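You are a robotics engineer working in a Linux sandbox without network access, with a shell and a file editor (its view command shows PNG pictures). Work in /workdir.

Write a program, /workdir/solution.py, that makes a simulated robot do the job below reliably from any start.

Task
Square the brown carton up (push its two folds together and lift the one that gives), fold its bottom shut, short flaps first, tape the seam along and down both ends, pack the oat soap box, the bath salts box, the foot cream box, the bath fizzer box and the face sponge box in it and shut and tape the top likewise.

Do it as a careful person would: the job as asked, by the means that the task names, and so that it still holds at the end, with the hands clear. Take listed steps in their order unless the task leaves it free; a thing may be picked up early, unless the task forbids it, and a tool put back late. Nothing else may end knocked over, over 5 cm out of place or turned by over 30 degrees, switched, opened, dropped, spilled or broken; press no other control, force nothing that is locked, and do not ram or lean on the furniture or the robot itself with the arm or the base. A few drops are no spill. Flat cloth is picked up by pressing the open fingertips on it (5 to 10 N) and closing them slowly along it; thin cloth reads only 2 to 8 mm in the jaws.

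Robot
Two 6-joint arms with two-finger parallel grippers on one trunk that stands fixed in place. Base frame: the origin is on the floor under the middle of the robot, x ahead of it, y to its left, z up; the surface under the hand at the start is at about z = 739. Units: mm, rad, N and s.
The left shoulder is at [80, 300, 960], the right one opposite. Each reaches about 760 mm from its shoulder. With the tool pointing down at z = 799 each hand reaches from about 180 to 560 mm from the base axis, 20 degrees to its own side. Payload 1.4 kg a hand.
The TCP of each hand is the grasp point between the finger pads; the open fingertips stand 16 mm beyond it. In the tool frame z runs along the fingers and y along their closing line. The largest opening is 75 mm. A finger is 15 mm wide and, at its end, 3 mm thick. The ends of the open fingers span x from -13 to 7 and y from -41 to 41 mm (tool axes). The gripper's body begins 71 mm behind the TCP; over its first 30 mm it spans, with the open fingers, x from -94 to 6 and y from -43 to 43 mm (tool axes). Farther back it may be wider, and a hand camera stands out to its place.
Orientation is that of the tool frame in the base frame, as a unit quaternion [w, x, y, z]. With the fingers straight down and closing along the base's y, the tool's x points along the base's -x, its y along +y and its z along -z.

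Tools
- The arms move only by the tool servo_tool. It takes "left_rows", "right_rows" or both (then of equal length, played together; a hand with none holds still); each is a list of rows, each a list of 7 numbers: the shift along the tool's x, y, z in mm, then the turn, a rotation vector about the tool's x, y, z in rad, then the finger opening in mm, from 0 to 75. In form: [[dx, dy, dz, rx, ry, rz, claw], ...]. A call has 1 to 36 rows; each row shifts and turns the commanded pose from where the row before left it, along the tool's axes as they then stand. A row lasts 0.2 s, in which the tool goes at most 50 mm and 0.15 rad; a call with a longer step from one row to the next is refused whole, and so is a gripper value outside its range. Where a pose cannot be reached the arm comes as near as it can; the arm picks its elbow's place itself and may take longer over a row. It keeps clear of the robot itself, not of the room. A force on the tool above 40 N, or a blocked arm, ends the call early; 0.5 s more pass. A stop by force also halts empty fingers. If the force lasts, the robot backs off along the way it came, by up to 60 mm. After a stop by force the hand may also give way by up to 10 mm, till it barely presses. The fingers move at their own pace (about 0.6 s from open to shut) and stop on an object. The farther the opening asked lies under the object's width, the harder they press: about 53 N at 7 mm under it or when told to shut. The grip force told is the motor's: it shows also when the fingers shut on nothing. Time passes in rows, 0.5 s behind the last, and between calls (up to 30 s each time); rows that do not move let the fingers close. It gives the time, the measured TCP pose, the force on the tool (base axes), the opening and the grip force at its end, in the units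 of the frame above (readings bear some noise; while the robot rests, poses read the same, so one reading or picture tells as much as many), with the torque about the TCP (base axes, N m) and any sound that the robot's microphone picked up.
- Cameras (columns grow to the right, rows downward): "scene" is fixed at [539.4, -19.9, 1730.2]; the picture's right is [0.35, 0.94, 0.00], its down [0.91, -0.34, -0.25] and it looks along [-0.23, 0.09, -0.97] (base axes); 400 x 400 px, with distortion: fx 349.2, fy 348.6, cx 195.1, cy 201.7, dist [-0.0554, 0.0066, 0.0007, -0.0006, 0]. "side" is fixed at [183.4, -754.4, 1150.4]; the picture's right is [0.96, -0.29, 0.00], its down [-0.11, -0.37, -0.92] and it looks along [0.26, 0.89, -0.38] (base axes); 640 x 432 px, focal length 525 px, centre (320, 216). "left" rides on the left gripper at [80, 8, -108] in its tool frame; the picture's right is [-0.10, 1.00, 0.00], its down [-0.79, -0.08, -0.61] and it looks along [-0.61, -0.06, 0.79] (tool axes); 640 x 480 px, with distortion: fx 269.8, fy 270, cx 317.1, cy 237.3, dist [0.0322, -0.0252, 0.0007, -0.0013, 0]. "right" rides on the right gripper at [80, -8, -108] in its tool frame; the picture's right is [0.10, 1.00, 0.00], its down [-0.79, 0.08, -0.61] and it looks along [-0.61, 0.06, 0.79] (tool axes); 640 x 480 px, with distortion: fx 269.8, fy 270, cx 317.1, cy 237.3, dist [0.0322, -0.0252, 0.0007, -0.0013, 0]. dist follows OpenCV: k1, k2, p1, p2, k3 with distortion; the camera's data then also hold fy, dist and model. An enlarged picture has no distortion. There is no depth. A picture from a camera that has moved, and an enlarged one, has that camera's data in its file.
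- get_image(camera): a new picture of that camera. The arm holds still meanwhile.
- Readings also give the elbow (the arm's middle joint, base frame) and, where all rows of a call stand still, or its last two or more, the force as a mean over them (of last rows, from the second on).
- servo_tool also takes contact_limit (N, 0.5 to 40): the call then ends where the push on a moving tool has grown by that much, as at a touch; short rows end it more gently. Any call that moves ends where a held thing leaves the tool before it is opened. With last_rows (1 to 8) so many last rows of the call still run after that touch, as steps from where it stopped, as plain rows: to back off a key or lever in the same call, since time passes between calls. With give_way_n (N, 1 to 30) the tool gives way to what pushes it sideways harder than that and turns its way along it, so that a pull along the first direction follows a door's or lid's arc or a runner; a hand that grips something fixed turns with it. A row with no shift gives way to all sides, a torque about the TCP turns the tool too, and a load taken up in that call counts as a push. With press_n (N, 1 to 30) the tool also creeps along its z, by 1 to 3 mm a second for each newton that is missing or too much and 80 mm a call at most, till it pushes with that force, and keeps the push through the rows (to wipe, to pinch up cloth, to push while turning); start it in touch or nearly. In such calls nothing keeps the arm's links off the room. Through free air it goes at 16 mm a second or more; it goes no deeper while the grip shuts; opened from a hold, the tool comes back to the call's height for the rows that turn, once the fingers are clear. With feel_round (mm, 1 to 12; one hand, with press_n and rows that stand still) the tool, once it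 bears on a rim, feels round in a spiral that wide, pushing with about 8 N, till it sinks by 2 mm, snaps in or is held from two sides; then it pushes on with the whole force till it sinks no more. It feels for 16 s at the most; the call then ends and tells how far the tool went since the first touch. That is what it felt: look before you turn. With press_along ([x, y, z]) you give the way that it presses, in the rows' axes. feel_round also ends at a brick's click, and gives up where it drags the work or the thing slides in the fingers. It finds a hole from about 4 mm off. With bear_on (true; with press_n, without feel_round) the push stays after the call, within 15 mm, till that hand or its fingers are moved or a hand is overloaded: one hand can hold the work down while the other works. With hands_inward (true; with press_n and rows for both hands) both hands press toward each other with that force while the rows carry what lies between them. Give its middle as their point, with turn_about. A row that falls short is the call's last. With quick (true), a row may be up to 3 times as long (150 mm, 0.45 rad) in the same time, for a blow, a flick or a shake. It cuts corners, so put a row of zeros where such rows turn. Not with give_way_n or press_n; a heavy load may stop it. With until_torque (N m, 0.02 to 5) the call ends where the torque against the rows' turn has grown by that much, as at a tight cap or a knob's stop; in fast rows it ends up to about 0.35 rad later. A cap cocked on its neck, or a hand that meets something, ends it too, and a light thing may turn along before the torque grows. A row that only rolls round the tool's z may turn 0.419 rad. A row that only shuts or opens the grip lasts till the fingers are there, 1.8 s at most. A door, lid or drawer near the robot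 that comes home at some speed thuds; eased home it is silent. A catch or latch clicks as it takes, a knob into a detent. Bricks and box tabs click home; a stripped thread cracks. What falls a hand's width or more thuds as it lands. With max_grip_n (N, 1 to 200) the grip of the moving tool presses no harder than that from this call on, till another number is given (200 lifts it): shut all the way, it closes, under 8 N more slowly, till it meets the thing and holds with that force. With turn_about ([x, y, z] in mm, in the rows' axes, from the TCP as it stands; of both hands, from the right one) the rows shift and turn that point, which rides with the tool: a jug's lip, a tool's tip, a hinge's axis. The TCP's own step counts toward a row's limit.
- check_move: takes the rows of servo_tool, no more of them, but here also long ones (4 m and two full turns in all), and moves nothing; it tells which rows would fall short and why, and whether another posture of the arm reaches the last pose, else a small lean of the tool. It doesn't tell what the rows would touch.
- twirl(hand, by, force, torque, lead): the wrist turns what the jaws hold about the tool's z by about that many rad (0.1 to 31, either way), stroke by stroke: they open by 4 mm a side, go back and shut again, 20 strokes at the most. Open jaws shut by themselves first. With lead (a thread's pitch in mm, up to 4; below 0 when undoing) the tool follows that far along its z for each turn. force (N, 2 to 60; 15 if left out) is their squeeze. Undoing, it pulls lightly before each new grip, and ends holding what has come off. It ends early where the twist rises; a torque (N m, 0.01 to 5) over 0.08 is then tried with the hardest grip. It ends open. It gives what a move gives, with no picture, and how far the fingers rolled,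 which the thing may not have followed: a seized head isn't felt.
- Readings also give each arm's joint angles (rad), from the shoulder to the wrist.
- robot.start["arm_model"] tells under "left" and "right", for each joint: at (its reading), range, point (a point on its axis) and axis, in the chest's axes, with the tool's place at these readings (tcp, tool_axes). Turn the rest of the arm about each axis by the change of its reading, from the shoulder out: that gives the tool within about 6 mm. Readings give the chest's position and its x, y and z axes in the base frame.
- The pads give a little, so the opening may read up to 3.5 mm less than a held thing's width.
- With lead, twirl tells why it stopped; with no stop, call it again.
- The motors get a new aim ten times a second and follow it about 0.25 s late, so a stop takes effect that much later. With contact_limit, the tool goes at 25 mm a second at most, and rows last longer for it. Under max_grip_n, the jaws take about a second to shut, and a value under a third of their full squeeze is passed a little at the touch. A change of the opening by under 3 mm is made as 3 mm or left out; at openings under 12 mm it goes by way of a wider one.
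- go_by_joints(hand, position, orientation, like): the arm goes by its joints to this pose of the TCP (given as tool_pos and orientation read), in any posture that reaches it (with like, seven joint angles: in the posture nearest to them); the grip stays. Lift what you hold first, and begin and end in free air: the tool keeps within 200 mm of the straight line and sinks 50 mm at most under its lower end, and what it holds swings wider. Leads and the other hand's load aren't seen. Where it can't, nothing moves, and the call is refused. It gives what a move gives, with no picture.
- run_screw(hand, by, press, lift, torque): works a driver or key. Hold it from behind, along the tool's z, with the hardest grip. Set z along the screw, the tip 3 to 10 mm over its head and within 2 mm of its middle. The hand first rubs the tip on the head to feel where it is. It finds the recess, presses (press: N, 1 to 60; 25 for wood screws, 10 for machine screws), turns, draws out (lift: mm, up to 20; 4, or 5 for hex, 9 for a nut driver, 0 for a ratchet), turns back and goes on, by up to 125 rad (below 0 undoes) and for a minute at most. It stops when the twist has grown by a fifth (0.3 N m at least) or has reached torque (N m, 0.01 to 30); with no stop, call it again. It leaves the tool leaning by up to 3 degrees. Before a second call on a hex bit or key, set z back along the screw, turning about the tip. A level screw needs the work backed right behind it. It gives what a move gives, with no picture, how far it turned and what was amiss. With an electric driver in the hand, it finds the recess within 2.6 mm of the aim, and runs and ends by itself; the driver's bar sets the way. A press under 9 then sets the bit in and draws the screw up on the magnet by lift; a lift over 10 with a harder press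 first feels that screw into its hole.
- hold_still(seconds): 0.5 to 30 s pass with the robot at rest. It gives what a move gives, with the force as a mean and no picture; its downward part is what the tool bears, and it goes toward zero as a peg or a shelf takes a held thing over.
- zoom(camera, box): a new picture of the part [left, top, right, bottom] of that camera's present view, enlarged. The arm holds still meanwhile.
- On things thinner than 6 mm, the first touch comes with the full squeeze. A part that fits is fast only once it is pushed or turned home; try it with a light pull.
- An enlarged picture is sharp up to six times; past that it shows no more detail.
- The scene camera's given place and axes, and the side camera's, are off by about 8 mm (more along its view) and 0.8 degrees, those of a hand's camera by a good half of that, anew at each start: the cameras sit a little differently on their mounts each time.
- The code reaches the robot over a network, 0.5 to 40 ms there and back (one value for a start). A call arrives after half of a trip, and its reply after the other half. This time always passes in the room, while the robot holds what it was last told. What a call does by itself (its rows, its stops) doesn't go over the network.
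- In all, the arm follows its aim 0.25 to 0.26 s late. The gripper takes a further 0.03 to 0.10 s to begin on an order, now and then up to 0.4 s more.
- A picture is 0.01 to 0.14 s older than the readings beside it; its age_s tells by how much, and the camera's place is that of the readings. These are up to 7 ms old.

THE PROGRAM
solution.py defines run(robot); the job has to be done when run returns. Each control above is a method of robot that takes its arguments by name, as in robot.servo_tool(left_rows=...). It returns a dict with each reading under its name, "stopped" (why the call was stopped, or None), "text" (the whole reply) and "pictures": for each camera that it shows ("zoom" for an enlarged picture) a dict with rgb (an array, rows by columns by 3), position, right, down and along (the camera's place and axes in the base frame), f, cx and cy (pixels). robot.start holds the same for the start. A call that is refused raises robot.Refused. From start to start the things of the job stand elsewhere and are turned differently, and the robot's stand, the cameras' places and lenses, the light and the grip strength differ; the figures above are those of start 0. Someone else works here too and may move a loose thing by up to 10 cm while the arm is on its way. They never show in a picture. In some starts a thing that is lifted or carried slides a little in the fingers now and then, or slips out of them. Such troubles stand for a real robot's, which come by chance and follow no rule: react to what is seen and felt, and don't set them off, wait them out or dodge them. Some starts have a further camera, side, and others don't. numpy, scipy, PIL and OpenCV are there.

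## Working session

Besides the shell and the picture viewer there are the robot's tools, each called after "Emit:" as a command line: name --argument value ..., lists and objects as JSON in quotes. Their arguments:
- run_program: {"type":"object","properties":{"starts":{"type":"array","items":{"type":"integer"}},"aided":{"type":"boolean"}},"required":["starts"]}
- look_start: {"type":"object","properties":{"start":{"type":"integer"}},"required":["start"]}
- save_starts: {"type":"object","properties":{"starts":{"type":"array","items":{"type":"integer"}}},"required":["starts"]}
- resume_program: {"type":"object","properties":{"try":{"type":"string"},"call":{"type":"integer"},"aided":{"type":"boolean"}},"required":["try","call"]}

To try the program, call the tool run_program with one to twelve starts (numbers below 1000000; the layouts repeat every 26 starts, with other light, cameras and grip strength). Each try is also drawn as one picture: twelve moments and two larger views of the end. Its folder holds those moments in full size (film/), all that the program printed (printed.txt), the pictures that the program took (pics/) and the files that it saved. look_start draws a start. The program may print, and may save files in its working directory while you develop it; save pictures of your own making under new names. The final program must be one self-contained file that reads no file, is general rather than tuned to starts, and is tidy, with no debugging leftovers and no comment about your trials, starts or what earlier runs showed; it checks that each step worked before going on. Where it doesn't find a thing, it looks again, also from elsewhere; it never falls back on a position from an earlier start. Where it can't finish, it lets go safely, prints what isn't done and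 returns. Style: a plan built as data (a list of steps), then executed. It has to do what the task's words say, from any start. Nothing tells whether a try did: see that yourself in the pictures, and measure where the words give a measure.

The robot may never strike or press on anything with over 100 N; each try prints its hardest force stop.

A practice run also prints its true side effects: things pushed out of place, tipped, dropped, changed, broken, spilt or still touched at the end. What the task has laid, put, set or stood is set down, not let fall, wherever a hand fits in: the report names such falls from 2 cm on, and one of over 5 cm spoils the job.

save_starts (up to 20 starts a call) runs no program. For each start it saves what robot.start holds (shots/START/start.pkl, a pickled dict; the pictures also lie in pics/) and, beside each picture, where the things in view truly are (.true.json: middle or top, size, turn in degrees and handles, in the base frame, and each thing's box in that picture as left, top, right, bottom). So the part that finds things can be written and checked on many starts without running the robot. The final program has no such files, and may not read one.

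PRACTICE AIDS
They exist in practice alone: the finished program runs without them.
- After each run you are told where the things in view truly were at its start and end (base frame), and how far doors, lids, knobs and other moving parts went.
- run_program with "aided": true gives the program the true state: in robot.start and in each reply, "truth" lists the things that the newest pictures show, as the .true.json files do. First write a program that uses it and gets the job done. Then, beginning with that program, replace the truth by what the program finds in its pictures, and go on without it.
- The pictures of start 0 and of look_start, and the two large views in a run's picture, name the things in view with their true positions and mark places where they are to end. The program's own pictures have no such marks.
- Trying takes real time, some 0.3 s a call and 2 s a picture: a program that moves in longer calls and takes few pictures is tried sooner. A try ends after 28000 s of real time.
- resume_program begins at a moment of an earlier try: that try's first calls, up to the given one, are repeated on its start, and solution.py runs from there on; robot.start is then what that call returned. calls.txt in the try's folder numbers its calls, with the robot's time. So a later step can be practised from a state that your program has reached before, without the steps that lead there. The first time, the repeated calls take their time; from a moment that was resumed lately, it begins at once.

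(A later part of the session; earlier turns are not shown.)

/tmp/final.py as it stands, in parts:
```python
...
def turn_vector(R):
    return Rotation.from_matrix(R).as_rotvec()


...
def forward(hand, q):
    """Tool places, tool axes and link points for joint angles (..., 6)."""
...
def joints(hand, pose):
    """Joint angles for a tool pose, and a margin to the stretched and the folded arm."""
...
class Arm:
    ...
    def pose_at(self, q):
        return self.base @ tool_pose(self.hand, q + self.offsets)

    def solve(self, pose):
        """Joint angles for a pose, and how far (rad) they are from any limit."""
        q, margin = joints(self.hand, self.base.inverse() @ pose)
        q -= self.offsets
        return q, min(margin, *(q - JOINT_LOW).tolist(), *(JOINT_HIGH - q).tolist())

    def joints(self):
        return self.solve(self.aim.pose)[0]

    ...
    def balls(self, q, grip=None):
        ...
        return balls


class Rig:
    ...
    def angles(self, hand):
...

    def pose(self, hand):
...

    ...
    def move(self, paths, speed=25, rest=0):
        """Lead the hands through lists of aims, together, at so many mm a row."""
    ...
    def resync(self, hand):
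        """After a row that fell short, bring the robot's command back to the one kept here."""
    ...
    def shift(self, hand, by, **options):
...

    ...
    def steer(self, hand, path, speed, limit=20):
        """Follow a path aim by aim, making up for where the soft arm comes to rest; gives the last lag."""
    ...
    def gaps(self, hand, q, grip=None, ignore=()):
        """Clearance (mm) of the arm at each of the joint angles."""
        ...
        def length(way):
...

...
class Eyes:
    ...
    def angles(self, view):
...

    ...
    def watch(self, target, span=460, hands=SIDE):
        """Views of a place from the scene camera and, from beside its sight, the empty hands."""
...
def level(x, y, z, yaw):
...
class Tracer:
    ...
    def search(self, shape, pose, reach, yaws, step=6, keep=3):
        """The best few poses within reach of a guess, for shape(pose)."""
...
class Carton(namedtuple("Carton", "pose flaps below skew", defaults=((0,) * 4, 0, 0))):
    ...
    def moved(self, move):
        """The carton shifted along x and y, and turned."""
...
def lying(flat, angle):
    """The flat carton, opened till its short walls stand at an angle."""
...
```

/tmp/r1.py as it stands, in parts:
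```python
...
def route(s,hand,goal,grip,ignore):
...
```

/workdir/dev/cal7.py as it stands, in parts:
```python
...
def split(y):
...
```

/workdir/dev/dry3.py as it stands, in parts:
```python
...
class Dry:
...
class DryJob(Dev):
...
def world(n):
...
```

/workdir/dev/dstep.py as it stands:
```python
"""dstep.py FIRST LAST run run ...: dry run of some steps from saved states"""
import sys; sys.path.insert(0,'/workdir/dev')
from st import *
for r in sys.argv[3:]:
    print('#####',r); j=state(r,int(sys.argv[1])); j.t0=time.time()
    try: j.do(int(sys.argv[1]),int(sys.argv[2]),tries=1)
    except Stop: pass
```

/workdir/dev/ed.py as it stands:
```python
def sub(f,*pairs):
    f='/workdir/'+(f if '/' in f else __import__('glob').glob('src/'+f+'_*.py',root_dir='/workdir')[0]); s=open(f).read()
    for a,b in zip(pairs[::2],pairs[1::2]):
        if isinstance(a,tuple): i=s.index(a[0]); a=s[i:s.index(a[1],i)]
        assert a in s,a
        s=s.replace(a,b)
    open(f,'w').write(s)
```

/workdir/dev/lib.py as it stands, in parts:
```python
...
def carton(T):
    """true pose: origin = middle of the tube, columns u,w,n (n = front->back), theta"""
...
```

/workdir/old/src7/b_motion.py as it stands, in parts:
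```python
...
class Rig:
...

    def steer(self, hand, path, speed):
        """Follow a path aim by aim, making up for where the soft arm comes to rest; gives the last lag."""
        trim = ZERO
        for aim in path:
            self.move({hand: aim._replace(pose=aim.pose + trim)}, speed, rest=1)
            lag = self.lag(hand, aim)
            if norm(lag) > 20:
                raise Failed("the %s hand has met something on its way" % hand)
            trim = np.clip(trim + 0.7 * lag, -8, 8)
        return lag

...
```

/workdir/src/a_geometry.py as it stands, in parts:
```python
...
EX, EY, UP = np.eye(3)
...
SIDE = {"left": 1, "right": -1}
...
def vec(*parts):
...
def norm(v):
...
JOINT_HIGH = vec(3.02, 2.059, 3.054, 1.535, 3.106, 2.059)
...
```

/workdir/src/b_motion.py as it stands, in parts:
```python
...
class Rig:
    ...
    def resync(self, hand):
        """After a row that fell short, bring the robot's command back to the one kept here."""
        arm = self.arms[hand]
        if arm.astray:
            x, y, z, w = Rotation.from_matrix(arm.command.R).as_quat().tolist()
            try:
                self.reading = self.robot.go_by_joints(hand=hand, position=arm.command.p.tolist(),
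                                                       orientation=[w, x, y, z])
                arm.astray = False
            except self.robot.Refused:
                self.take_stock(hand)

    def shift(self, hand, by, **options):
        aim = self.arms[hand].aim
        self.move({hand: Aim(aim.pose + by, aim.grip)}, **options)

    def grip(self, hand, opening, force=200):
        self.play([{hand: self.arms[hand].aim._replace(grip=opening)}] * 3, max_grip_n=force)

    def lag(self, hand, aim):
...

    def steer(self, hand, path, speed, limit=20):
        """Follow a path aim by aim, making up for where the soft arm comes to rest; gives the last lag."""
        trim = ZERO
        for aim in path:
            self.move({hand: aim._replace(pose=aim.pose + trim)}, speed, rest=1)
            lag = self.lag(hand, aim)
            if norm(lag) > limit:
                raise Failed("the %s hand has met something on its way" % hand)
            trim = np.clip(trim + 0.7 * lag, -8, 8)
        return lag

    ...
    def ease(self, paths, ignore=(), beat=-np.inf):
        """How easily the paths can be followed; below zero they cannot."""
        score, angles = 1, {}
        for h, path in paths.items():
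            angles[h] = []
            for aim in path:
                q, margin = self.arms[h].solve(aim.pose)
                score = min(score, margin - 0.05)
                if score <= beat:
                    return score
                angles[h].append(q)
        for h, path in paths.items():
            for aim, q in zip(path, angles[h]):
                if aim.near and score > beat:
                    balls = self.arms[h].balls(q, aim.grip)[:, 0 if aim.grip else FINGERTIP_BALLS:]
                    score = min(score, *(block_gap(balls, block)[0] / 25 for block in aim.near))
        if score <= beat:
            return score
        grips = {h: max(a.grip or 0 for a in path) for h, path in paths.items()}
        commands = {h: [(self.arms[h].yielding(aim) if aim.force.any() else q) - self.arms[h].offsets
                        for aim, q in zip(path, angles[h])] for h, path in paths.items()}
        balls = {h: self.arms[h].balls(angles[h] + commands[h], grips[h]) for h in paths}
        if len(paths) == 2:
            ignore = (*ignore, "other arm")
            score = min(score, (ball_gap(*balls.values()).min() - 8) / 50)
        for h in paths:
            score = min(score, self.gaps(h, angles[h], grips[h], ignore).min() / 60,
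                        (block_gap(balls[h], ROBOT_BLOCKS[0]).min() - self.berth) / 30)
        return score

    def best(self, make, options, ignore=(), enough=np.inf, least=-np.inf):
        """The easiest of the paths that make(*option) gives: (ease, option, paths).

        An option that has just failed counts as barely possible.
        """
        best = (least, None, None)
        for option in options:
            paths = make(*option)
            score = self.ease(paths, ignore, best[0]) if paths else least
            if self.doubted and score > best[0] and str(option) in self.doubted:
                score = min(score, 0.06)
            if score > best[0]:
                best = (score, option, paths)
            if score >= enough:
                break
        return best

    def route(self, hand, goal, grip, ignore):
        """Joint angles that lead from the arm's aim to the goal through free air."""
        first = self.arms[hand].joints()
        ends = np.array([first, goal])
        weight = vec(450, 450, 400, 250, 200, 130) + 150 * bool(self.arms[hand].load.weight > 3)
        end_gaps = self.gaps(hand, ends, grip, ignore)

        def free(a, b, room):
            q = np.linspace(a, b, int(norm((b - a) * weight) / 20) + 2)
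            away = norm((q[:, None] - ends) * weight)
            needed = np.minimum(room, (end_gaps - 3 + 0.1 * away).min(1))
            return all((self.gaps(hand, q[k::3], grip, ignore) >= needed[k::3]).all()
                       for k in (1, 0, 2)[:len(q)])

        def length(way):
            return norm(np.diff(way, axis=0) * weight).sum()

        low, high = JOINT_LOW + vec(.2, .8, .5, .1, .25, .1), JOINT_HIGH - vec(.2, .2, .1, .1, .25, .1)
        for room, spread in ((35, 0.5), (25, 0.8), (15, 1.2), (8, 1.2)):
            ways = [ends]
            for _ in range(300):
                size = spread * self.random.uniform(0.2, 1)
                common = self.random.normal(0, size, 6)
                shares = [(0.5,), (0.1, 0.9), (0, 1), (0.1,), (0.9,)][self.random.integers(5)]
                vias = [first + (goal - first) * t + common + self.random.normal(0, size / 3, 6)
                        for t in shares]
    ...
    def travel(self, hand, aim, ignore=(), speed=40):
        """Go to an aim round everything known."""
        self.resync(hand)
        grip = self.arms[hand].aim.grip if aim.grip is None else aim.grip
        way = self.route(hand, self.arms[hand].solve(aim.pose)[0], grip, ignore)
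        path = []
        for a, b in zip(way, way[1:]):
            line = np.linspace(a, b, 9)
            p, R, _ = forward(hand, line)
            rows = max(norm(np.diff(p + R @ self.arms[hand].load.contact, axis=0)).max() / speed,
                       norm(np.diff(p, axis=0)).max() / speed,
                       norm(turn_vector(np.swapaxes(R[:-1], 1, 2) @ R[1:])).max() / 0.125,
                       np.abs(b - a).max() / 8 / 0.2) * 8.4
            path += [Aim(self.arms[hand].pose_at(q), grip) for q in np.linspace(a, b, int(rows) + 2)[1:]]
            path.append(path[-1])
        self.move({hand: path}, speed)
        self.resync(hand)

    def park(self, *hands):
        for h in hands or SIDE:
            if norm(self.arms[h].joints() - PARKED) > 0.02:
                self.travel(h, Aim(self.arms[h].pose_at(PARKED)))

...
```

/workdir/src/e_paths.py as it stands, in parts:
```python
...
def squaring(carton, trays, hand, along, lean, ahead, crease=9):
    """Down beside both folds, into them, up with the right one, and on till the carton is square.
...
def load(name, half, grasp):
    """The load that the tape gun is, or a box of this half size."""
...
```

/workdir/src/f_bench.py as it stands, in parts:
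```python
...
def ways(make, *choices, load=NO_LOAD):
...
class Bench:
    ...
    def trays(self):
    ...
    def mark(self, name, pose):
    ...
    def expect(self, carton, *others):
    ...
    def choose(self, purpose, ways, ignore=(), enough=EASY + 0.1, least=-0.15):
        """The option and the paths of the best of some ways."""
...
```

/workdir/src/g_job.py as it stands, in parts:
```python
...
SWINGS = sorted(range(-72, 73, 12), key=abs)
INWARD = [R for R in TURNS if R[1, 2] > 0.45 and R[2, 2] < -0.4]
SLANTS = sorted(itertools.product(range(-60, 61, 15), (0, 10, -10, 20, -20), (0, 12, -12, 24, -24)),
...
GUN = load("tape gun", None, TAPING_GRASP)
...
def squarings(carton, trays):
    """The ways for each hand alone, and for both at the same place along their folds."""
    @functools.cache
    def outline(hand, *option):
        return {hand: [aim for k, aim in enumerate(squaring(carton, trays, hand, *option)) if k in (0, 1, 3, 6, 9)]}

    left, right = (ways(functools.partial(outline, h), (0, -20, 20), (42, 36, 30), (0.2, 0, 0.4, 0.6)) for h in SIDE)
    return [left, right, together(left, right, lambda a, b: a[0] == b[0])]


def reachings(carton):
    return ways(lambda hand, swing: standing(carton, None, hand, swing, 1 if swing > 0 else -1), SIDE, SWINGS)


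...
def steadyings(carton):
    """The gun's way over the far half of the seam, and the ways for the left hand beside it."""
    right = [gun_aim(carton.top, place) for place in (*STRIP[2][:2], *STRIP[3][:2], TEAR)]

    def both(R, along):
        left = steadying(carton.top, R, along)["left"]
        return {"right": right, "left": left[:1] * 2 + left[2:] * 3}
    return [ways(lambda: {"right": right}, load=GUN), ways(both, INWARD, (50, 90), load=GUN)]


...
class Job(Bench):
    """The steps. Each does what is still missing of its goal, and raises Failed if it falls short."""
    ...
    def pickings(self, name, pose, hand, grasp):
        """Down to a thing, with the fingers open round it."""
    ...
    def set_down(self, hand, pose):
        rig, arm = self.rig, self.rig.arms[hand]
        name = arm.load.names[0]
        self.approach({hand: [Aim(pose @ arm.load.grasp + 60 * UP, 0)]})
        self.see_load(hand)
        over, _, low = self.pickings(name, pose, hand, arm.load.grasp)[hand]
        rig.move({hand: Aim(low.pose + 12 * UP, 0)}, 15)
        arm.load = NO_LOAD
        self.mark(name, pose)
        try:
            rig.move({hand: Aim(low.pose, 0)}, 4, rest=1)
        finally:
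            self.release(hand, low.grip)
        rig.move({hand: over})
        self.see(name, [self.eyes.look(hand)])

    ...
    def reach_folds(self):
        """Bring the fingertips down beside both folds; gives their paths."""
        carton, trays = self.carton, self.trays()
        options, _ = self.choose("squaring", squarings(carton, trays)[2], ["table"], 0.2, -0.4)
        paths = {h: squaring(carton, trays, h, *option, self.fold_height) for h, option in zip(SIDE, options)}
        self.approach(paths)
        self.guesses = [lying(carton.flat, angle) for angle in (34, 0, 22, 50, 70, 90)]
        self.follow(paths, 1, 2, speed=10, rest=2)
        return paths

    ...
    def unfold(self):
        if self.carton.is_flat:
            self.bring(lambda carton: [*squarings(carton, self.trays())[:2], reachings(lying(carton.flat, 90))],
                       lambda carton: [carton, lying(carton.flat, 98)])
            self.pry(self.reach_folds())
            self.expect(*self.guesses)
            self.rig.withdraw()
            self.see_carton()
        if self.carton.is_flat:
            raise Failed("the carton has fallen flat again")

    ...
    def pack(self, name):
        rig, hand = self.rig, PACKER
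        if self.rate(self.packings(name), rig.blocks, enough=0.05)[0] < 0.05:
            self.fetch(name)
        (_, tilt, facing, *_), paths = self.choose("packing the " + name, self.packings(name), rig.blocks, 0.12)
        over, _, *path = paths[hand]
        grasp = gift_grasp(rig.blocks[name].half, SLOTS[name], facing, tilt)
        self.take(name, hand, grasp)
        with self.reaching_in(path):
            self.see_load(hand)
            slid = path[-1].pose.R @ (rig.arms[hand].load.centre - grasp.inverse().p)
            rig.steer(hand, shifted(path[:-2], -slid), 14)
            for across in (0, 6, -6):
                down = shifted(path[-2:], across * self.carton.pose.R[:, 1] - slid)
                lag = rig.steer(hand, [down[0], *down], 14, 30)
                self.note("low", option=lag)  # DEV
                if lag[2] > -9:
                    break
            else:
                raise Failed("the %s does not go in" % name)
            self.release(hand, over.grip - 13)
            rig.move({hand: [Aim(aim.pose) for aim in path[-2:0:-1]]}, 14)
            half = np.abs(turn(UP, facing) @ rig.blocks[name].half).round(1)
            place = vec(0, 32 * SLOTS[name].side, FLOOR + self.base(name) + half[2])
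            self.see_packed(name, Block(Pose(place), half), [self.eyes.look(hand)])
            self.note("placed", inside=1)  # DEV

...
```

```bash
cd /workdir && grep -A8 "^def ball_gap" src/a_geometry.py; python3 - <<'E'
import sys; sys.path.insert(0,'dev')
from ed import sub
sub('b','''        balls = {h: self.arms[h].balls(angles[h] + commands[h], grips[h]) for h in paths}
        if len(paths) == 2:
            ignore = (*ignore, "other arm")
''','''        balls = {h: arm.balls(angles[h] + commands[h], grips[h]) if h in paths else arm.balls(PARKED)
                 for h, arm in self.arms.items()}
        if "other arm" in ignore:
''','''        """How easily the paths can be followed; below zero they cannot."""
''','''        """How easily the paths can be followed; below zero they cannot.

        An ignored other arm is taken to be on its own path, or else parked.
        """
''','''        An option that has just failed counts as barely possible.
''','''        An option that has just failed counts as barely possible, and as less with each failure.
''','''                score = min(score, 0.06)
''','''                score = min(score, 0.1) - 0.04 * self.doubted.count(str(option))
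''','''JOINT_LOW + vec(.2, .8, .5, .1, .25, .1), JOINT_HIGH - vec(.2, .2, .1, .1, .25, .1)''',
'''JOINT_LOW + vec(.2, .8, .7, .25, .3, .25), JOINT_HIGH - vec(.2, .2, .2, .25, .3, .25)''',
('''        path = []
        for a, b in zip(way, way[1:]):''','''            line = np.linspace(a, b, 9)'''),'''        for a, b in zip(way, way[1:]):
''',('''            path += [Aim(self.arms[hand].pose_at(q)''','''
    def park('''),'''            path = [Aim(self.arms[hand].pose_at(q), grip) for q in np.linspace(a, b, int(rows) + 2)[1:]]
            self.move({hand: path}, speed, rest=1)
            self.resync(hand)
''','''    def steer(self, hand, path, speed, limit=20):''','''    def steer(self, hand, path, speed):''','''            if norm(lag) > limit:''','''            if norm(lag) > 28:''','''0.7 * lag, -8, 8)''','''0.7 * lag, -10, 10)''')
sub('g','''[down[0], *down], 14, 30)''','''[down[0], *down], 14)''',
'''        over, _, low = self.pickings(name, pose, hand, arm.load.grasp)[hand]
        rig.move({hand: Aim(low.pose + 12 * UP, 0)}, 15)
''','''        over, _, low = self.pickings(name, pose, hand, arm.load.grasp)[hand]
        with contextlib.suppress(Failed):
            rig.steer(hand, [Aim(low.pose + z * UP, 0) for z in (40, 26, 14)], 15)
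''','''            rig.move({hand: Aim(low.pose, 0)}, 4, rest=1)
''','''            rig.shift(hand, rig.lag(hand, low) * UP - 3 * UP, speed=4, rest=1)
''','''if R[1, 2] > 0.45 and R[2, 2] < -0.4]''','''if R[1, 2] > 0.45 + 0.4 * min(0, R[0, 2]) and R[2, 2] < -0.4]''','''ways(both, INWARD, (50, 90), load=GUN)''','''ways(both, INWARD, (50, 98), load=GUN)''',
('''    """The ways for each hand alone, and for both at the same place''','''

def reachings'''),'''    """The ways for each hand to take its fold, by some aims of its path."""
    def outline(hand, *option):
        return {hand: [aim for k, aim in enumerate(squaring(carton, trays, hand, *option)) if k in (0, 1, 3, 6, 9)]}
    return [ways(functools.partial(outline, h), (0, -20, 20), (42, 36, 30), (0.2, 0, 0.4, 0.6)) for h in SIDE]
''','''        options, _ = self.choose("squaring", squarings(carton, trays)[2], ["table"], 0.2, -0.4)
        paths = {h: squaring(carton, trays, h, *option, self.fold_height) for h, option in zip(SIDE, options)}
''','''        self.chosen = [self.choose("squaring", way, ["table"], least=-0.3)[0] for way in squarings(carton, trays)]
        paths = {h: squaring(carton, trays, h, *option, self.fold_height) for h, option in zip(SIDE, self.chosen)}
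''','''[*squarings(carton, self.trays())[:2], reachings''','''[*squarings(carton, self.trays()), reachings''')
E
python3 dev/dstep.py 15 16 104_start58 | grep -E "creasing|short"; python3 dev/dstep.py 16 18 104_start56 091_start30 | grep -vE "roll|load|saw|grip"; sed -n 1,60p dev/dry3.py | sed '/^def why/,$d'
```

```text
def ball_gap(a, b):
    p, q = a[..., :3], b[..., :3]
    square = (p * p).sum(-1)[..., None] + (q * q).sum(-1)[..., None, :]
    square = square - 2 * p @ np.swapaxes(q, -1, -2)
    return (np.sqrt(np.abs(square)) - a[..., None, 3] - b[..., None, :, 3]).min((-1, -2))


# ---------------------------------------------------------------- arm model

== 15 fold the short top (0 s, #1)
  creasing a flap 0.39 (right 36 1 0) cpu6
  creasing a flap 0.29 (right -36 -1 0) cpu6
  the short flaps 0.40 ((15 15) (15 0)) cpu6
##### 104_start56
== 16 fold the long top (0 s, #1)
  station -0.21 (404 -146 110 193) cpu17
  slide 0.17 (403,-145/110 [117.  35.  10.] ((25 31 -33) (5 25 230))) cpu17
  lags  (0,0/0,0 0,0/0,0 0,0/0,0 0,0/0,0 0,0/0,0 0,0/0,0 0,0/0,0 0,0/0,0 0,0/0,0 0,0/0,0 0,0/0,0 0,0/0,0 0,0/0,0) cpu17
  station -0.08 (404 -146 110 0) cpu25
  creasing a flap 0.23 (left -60 -1 0) cpu25
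  a long flap 0.50 (0 left ([-0.1  0.9 -0.5] 65.1 -1.1)) cpu25
  creasing a flap 0.23 (left 36 1 44) cpu26
  a long flap 0.37 (80 left ([ 0.5 -0.7 -0.5] 61.3 1.18)) cpu26
== 17 tape the top seam (122 s, #70)
  station -0.08 (404 -146 110 0) cpu32
  steadying the carton -0.08 ([-0.7  0.3 -0.7] 98) cpu33
  holding the flaps 0.39 (35) cpu33
  cut  () cpu33
  ! ('left', 652, 546, 248, 118) margin -2.63 []
  tape  0 cpu34
##### 091_start30
== 16 fold the long top (0 s, #1)
  station -0.12 (422 -141 114 214) cpu9
  slide 0.18 (421,-140/113 [117.   0.  10.] ((65 31 -33) (25 31 213))) cpu10
  lags  (0,0/0,0 0,0/0,0 0,0/0,0 0,0/0,0 0,0/0,0 0,0/0,0 0,0/0,0 0,0/0,0 0,0/0,0 0,0/0,0 0,0/0,0 0,0/0,0 0,0/0,0 0,0/0,0) cpu10
  station 0.01 (422 -141 114 0) cpu14
  creasing a flap 0.24 (left -60 -1 -44) cpu14
  a long flap 0.56 (0 left ([-0.1  0.9 -0.5] 65.1 -1.1)) cpu14
  creasing a flap 0.19 (left 36 1 44) cpu15
  a long flap 0.34 (80 left ([ 0.5 -0.7 -0.5] 61.3 1.18)) cpu15
== 17 tape the top seam (167 s, #79)
  station -0.00 (422 -141 114 0) cpu18
  steadying the carton 0.04 ([-0.8  0.4 -0.5] 98) cpu19
  holding the flaps 0.39 (35) cpu19
  cut  () cpu19
  tape  0 cpu20
"""dry3.py STARTS(comma) step step ...: offline run from a calibrated survey"""
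import sys,os; os.environ['DRY']='1'; sys.path[:0]=['/workdir/dev','/workdir','/workdir/src']
from devjob import *
import tools,traceback
import g_job
g_job.bare_spots=lambda *a:0; g_job.bare_spots.contrasts=0
class Refused(Exception): pass
class Dry:
    Refused=Refused
    def __init__(s,n): s.S=s.start=tools.load(n%26); s.t=0; s.saved=None; s.seen=set()
    def rep(s,**k):
        r=dict(s.S,text='clock:',pictures={},clock=s.t,stopped=None); r.update(k)
        for h,a in s.rig.arms.items():
            P=tool_pose(h,a.joints()); q=Rotation.from_matrix(P.R).as_quat(); F=a.aim.force
            r[h+'_tool_pos']=list(P.p); r[h+'_orientation']=[q[3],*q[:3]]; r[h+'_width']=max(a.aim.grip,22 if a.load.weight else 3); r[h+'_force']=list(-F)
        return r
    def servo_tool(s,max_grip_n=None,**k):
        s.t+=.2*max(len(v) for v in k.values())+.5
        for h,a in s.rig.arms.items():
            m=a.solve(a.aim.pose)[1]; B=[k for k,b in [*enumerate(ROBOT_BLOCKS),*s.rig.blocks.items()] if k not in('carton','table','tape gun','handle',*GIFTS) and block_gap(a.balls(a.joints()),b)[0]<3]
            w=(h,*[f.lineno for f in traceback.extract_stack() if 'g_job' in f.filename])
            if h+'_rows' in k and (m<.01 or B) and w not in s.seen: print('  !',w,'margin %.2f'%m,B); s.seen.add(w)
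        if max_grip_n:
            h=list(k)[0][:-5]; a=s.rig.arms[h].aim; B=[b for n,b in s.rig.blocks.items() if n in GIFTS and norm(b.pose.p-a.pose.p)<40]
            if not B and a.grip==0: return s.rep()|{h+'_width':22}
            if B and a.grip==0: return s.rep()|{h+'_width':2*B[0].half[np.abs(a.pose.R[:,1]@B[0].pose.R).argmax()]}
        return s.rep()
    def hold_still(s,seconds): s.t+=seconds; return s.rep()
    def get_image(s,camera): return s.rep(pictures={camera:s.S['pictures'][camera]})
    def zoom(s,camera,box): return s.rep(pictures={'zoom':s.S['pictures'][camera]})
class DryJob(Dev):
    def see_gun(s,views=None): s.mark('tape gun',s.gun)
    def see_gift(s,name,views=None): pass
    def see_load(s,*a): return 0
    def roll(s,*a): return Job.roll(s,*a) or 1
    def see_packed(s,n,box,views=None): s.packed[n]=Block(Pose((0,50*SLOTS[n].side,-25)),GIFTS[n]/2); s.rig.blocks.pop(n,0)
    def see_carton(s,views=None): views or s.eyes.watch(s.carton.pose.p); s.expect(s.carton)
def world(n):
    f='/workdir/cal/w%d.pkl'%n
    if not os.path.exists(f) and n>12:
        d=pickle.loads(records(sorted(glob.glob('/workdir/runs/*_start%d/state3.pkl'%n))[-1])[1][1]); B=d['rig'].blocks
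        V=records(sorted(glob.glob('/workdir/runs/*_start%d/views.pkl'%n))[-1])[0]; B['table']=d['table']=tb=find_table(V[1],d['height']); B['wall']=Block(tb.pose@Pose((0,tb.half[1]+200,0)),vec(1500,200,1500))
        pickle.dump((B,dict(table=tb,height=d['height'],gun=d['gun'],gun_home=d['gun'],gifts={k:B[k].pose for k in GIFTS},flat=d['carton'].flat)),open(f,'wb'))
    if not os.path.exists(f):
        if n<13: V,T,e,z,m=pickle.load(open('/workdir/cal/%d.pkl'%n,'rb'))
        else:
            S=tools.load(n); T=tools.truth(n); z=T['brown carton']['foot_top_z'][0]; rg=Rig(Dry(n)); bl=np.vstack([a.balls(a.joints())[0] for a in rg.arms.values()]); V=[View(c,S['pictures'][c],bl).masked() for c in ('scene','scene','left','right')]
        tb=find_table(V,z); P=lambda k:level(*T[k]['centre'],T[k]['yaw'])
        B={'table':tb,'leaflet':find_leaflet(V[1:4]+V[10:12]+V[18:],tb),'wall':Block(tb.pose@Pose((0,tb.half[1]+200,0)),vec(1500,200,1500))}
        for k in ('gift tray','tape tray'): B[k]=Block(P(k),vec(*T[k]['size'])/2)
        G=T['red tape gun']; gun=level(*G['handles'][0],G['yaw'])@Pose((233,-33,0))
        pickle.dump((B,dict(table=tb,height=z,gun=gun,gun_home=gun,gifts={k:P(k) for k in GIFTS},flat=P('brown carton')@Pose((75,0,z+7-T['brown carton']['centre'][2])))),open(f,'wb'))
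    return pickle.load(open(f,'rb'))
def job(n):
    j=DryJob(Dry(n)); j.rig.blocks,d=world(n); j.__dict__.update(d); j.expect(lying(j.flat,0)); j.see_gun()
    for k in GIFTS: j.rig.blocks[k]=Block(j.gifts[k],GIFTS[k]/2)
    for a in j.rig.arms.values(): a.aim=Aim(a.pose_at(PARKED),75); a.command=a.aim.pose
    return j
if __name__=='__main__':
    for n in map(int,sys.argv[1].split(',')):
```

```bash
cd /workdir && sed -n '/^# -* arm model/,/^def joint_torque/p' src/a_geometry.py | grep -v '^$'; sed -n '/^if __name__/,/^def why/p' dev/dry3.py
```

```text
# ---------------------------------------------------------------- arm model
SHOULDER = vec(60, 300, 960)
UPPER_ARM, FOREARM, WRIST_LINK, ELBOW_BEND = 264, 252.2, 74, 0.24
WRIST_TO_TCP = vec(44, 0, 166.3)
TIP = vec(0, 0, 16)
FINGERTIP_BALLS, LINK_BALLS = 6, 16
JOINT_LOW = vec(-2.58, -1.535, 0.035, -1.535, 0.035, -2.059)
JOINT_HIGH = vec(3.02, 2.059, 3.054, 1.535, 3.106, 2.059)
JOINT_STIFFNESS = vec(80, 80, 80, 10, 10, 10) * 1000
ROBOT_BLOCKS = [Block(Pose((60, 0, 862)), vec(130, 425, 41)),
                Block(Pose((0, 0, 1300)), vec(45, 45, 420))]
def forward(hand, q):
    """Tool places, tool axes and link points for joint angles (..., 6)."""
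    q = np.asarray(q, float)[..., None]
    s = -SIDE[hand]
    ahead = np.cos(q[..., 0, :]) * EX + s * np.sin(q[..., 0, :]) * EY
    across = np.cos(q[..., 0, :]) * EY - s * np.sin(q[..., 0, :]) * EX
    def along(angle):
        return ahead * np.cos(angle) + UP * np.sin(angle)
    a1 = np.pi / 2 - q[..., 1, :]
    a2 = a1 - q[..., 2, :] + ELBOW_BEND
    a3 = a2 - q[..., 3, :] - ELBOW_BEND
    shoulder = SHOULDER * (1, -s, 1) + 20 * ahead
    elbow = shoulder + UPPER_ARM * along(a1)
    pitch = elbow + FOREARM * along(a2)
    link, out = along(a3), along(a3 + np.pi / 2)
    wrist = pitch + WRIST_LINK * link
    yaw, roll = q[..., 4, :] - np.pi / 2, q[..., 5, :]
    z = link * np.cos(yaw) - s * across * np.sin(yaw)
    side = across * np.cos(yaw) + s * link * np.sin(yaw)
    x = -out * np.cos(roll) + s * side * np.sin(roll)
    y = side * np.cos(roll) + s * out * np.sin(roll)
    R = np.stack([x, y, z], -1)
    return wrist + R @ WRIST_TO_TCP, R, (shoulder, elbow, pitch, wrist, along(a2 + np.pi / 2), out)
def tool_pose(hand, q):
    return Pose(*forward(hand, q)[:2])
def joints(hand, pose):
    """Joint angles for a tool pose, and a margin to the stretched and the folded arm."""
    s = -SIDE[hand]
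    vx, vy, vz = (pose.p - pose.R @ WRIST_TO_TCP - SHOULDER * (1, -s, 1)).tolist()
    swing, radius = math.atan2(vy, vx), math.hypot(vx, vy)
    ahead, across, up = (turn(UP, -math.degrees(swing)) @ pose.R).tolist()
    a3 = math.atan2(up[2], ahead[2])
    a3 -= 2 * math.pi * (a3 > 2)
    out = [u * math.cos(a3) - a * math.sin(a3) for a, u in zip(ahead, up)]
    far, high = radius - 20 - WRIST_LINK * math.cos(a3), vz - WRIST_LINK * math.sin(a3)
    span = math.hypot(far, high)
    bend = math.acos((min(max(span, 20), 514) ** 2 - UPPER_ARM ** 2 - FOREARM ** 2) / (2 * UPPER_ARM * FOREARM))
    a1 = math.atan2(high, far) + math.atan2(FOREARM * math.sin(bend),
                                            UPPER_ARM + FOREARM * math.cos(bend))
    q = vec(s * swing, math.pi / 2 - a1, bend + ELBOW_BEND, a1 - bend - a3 - ELBOW_BEND,
            math.atan2(math.hypot(ahead[2], up[2]), s * across[2]), math.atan2(s * out[1], -out[0]))
    return q, min(512 - span, radius - 90) / 150
def joint_torque(hand, q, point, force):
if __name__=='__main__':
    for n in map(int,sys.argv[1].split(',')):
        print('#####',n); j=job(n)
        try: j.do(*(list(map(int,sys.argv[2:])) or [1]),tries=1)
        except Stop: pass
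def why(rig,paths,ignore=('carton','table')):
```

```bash
cd /workdir && python3 - <<'E'
import sys; sys.path.insert(0,'dev')
from ed import sub
sub('b',('''        first = self.arms[hand].joints()
        ends''','''        def length(way)'''),'''        arm = self.arms[hand]
        first = arm.joints()
        ends = np.array([first, goal])
        weight = vec(450, 450, 400, 250, 200, 130) + 150 * bool(arm.load.weight > 3)
        end_gaps = self.gaps(hand, ends, grip, ignore)

        def margin(q):
            return arm.solve(arm.pose_at(q))[1]

        def free(a, b, room):
            q = np.linspace(a, b, int(norm((b - a) * weight) / 20) + 2)
            away = norm((q[:, None] - ends) * weight)
            needed = np.minimum(room, (end_gaps - 3 + 0.1 * away).min(1))
            return (all((self.gaps(hand, q[k::3], grip, ignore) >= needed[k::3]).all() for k in (1, 0, 2)[:len(q)])
                    and min(map(margin, q)) > min(0.2, *map(margin, ends)) - 0.1)

''','''    def steer(self, hand, path, speed):''','''    def steer(self, hand, path, speed, limit=28):''','''            if norm(lag) > 28:''','''            if norm(lag) > limit:''',
('''        self.resync(hand)
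        grip = self''','''
    def park('''),'''        self.resync(hand)
        arm = self.arms[hand]
        grip = arm.aim.grip if aim.grip is None else aim.grip
        way = self.route(hand, arm.solve(aim.pose)[0], grip, ignore)
        for a, b in zip(way, way[1:]):
            p, R, _ = forward(hand, np.linspace(a, b, 9))
            rows = max(norm(np.diff(p + R @ arm.load.contact, axis=0)).max() / speed,
                       norm(np.diff(p, axis=0)).max() / speed,
                       norm(turn_vector(np.swapaxes(R[:-1], 1, 2) @ R[1:])).max() / 0.125,
                       np.abs(b - a).max() / 8 / 0.2) * 8.4
            self.move({hand: [Aim(arm.pose_at(q), grip) for q in np.linspace(a, b, int(rows) + 2)[1:]]}, speed, rest=1)
            self.resync(hand)
''')
sub('g','''        with contextlib.suppress(Failed):
            rig.steer(hand, [Aim(low.pose + z * UP, 0) for z in (40, 26, 14)], 15)
''','''        rig.steer(hand, [Aim(low.pose + z * UP, 0) for z in (40, 26, 14)], 15, np.inf)
''')
sub('dev/dry3.py','''    def see_gun(s,views=None): s.mark('tape gun',s.gun)
''','''    rnd=None
    def noise(s,mm,deg): return vec(*s.rnd.normal(0,(mm,mm,deg))) if s.rnd else ZERO
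    def carry(s,*a): Job.carry(s,*a); s.stir=3
    def set_down(s,hand,pose):
        name=s.rig.arms[hand].load.names[0]; Job.set_down(s,hand,pose); x,y,a=s.noise(5,1.5); s.mark(name,pose@level(x,y,0,a))
    def see_gun(s,views=None): s.mark('tape gun',s.gun)
''','''s.eyes.watch(s.carton.pose.p); s.expect(s.carton)''','''s.eyes.watch(s.carton.pose.p); k=getattr(s,'stir',1); s.stir=1; s.expect(s.carton.moved(s.noise(1.7*k,.5*k)))''',
'''def job(n):
    j=DryJob(Dry(n)); j.rig.blocks,d=world(n);''','''def job(n):
    j=DryJob(Dry(n)); j.rig.blocks,d=world(n%26);''','''    for a in j.rig.arms.values(): a.aim=''','''    if n>25:
        r=j.rnd=np.random.default_rng(n); j.rig.random=np.random.default_rng(n); B=j.rig.blocks; dz=r.uniform(-9,9)+740-j.height
        for k in B: B[k]=Block(B[k].pose+dz*UP+r.normal(0,8 if k=='leaflet' else 2,3)*(1,1,0),B[k].half)
        j.table=B['table']; j.height+=dz; j.gun=j.gun_home=j.gun+dz*UP; j.see_gun(); j.expect(lying(j.flat+dz*UP,0))
        for a in j.rig.arms.values(): a.offsets=np.radians(r.uniform(-1,1,6)*(.5,.5,.5,3.5,3,3))
    for a in j.rig.arms.values(): a.aim=''')
E
cat > drysum.py <<'E'
import sys,re
st='';n=0;o=[];h=''
def flush():
    if h and (o or n>11): print(h,'slides',n,*o)
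for l in sys.stdin:
    l=l.rstrip()
    if l.startswith('=='): st=l.split()[1]
    if 'slide ' in l: n+=1
    if l.startswith('##'): flush(); k=int(l.split()[1]); h='%d(L%d)'%(k,k%26); n=0; o=[]; continue
    m=re.match(r'  ([a-z ]+) (-?\d\.\d\d) ',l)
    if m and float(m[2])<-0.03 and m[1]!='station': o.append('[%s] %s %s;'%(st,m[1][:14],m[2]))
    elif (l.startswith('  !') and not re.search(r'margin -?0\.0[0-2] \[\]',l)) or not l.startswith(('  ','==')) or 'File' in l: o.append('[%s] %s;'%(st,re.sub(r' cpu\d+','',l).strip().split(': ')[-1][:70]))
flush()
E
cat > dry.sh <<'E'
# dry.sh FROM TO [first last]
A=$1; B=$2; shift; shift; rm -f /tmp/dry_*.txt
seq $A $B | xargs -P2 -I{} sh -c "python3 dev/dry3.py {} $* > /tmp/dry_{}.txt 2>&1"
cat /tmp/dry_*.txt | python3 drysum.py
E
time sh dry.sh 104 129
```

```text
Still running in the background as job /tmp/bash_jobs.1000/e977cf71808f (pid 22511).
```

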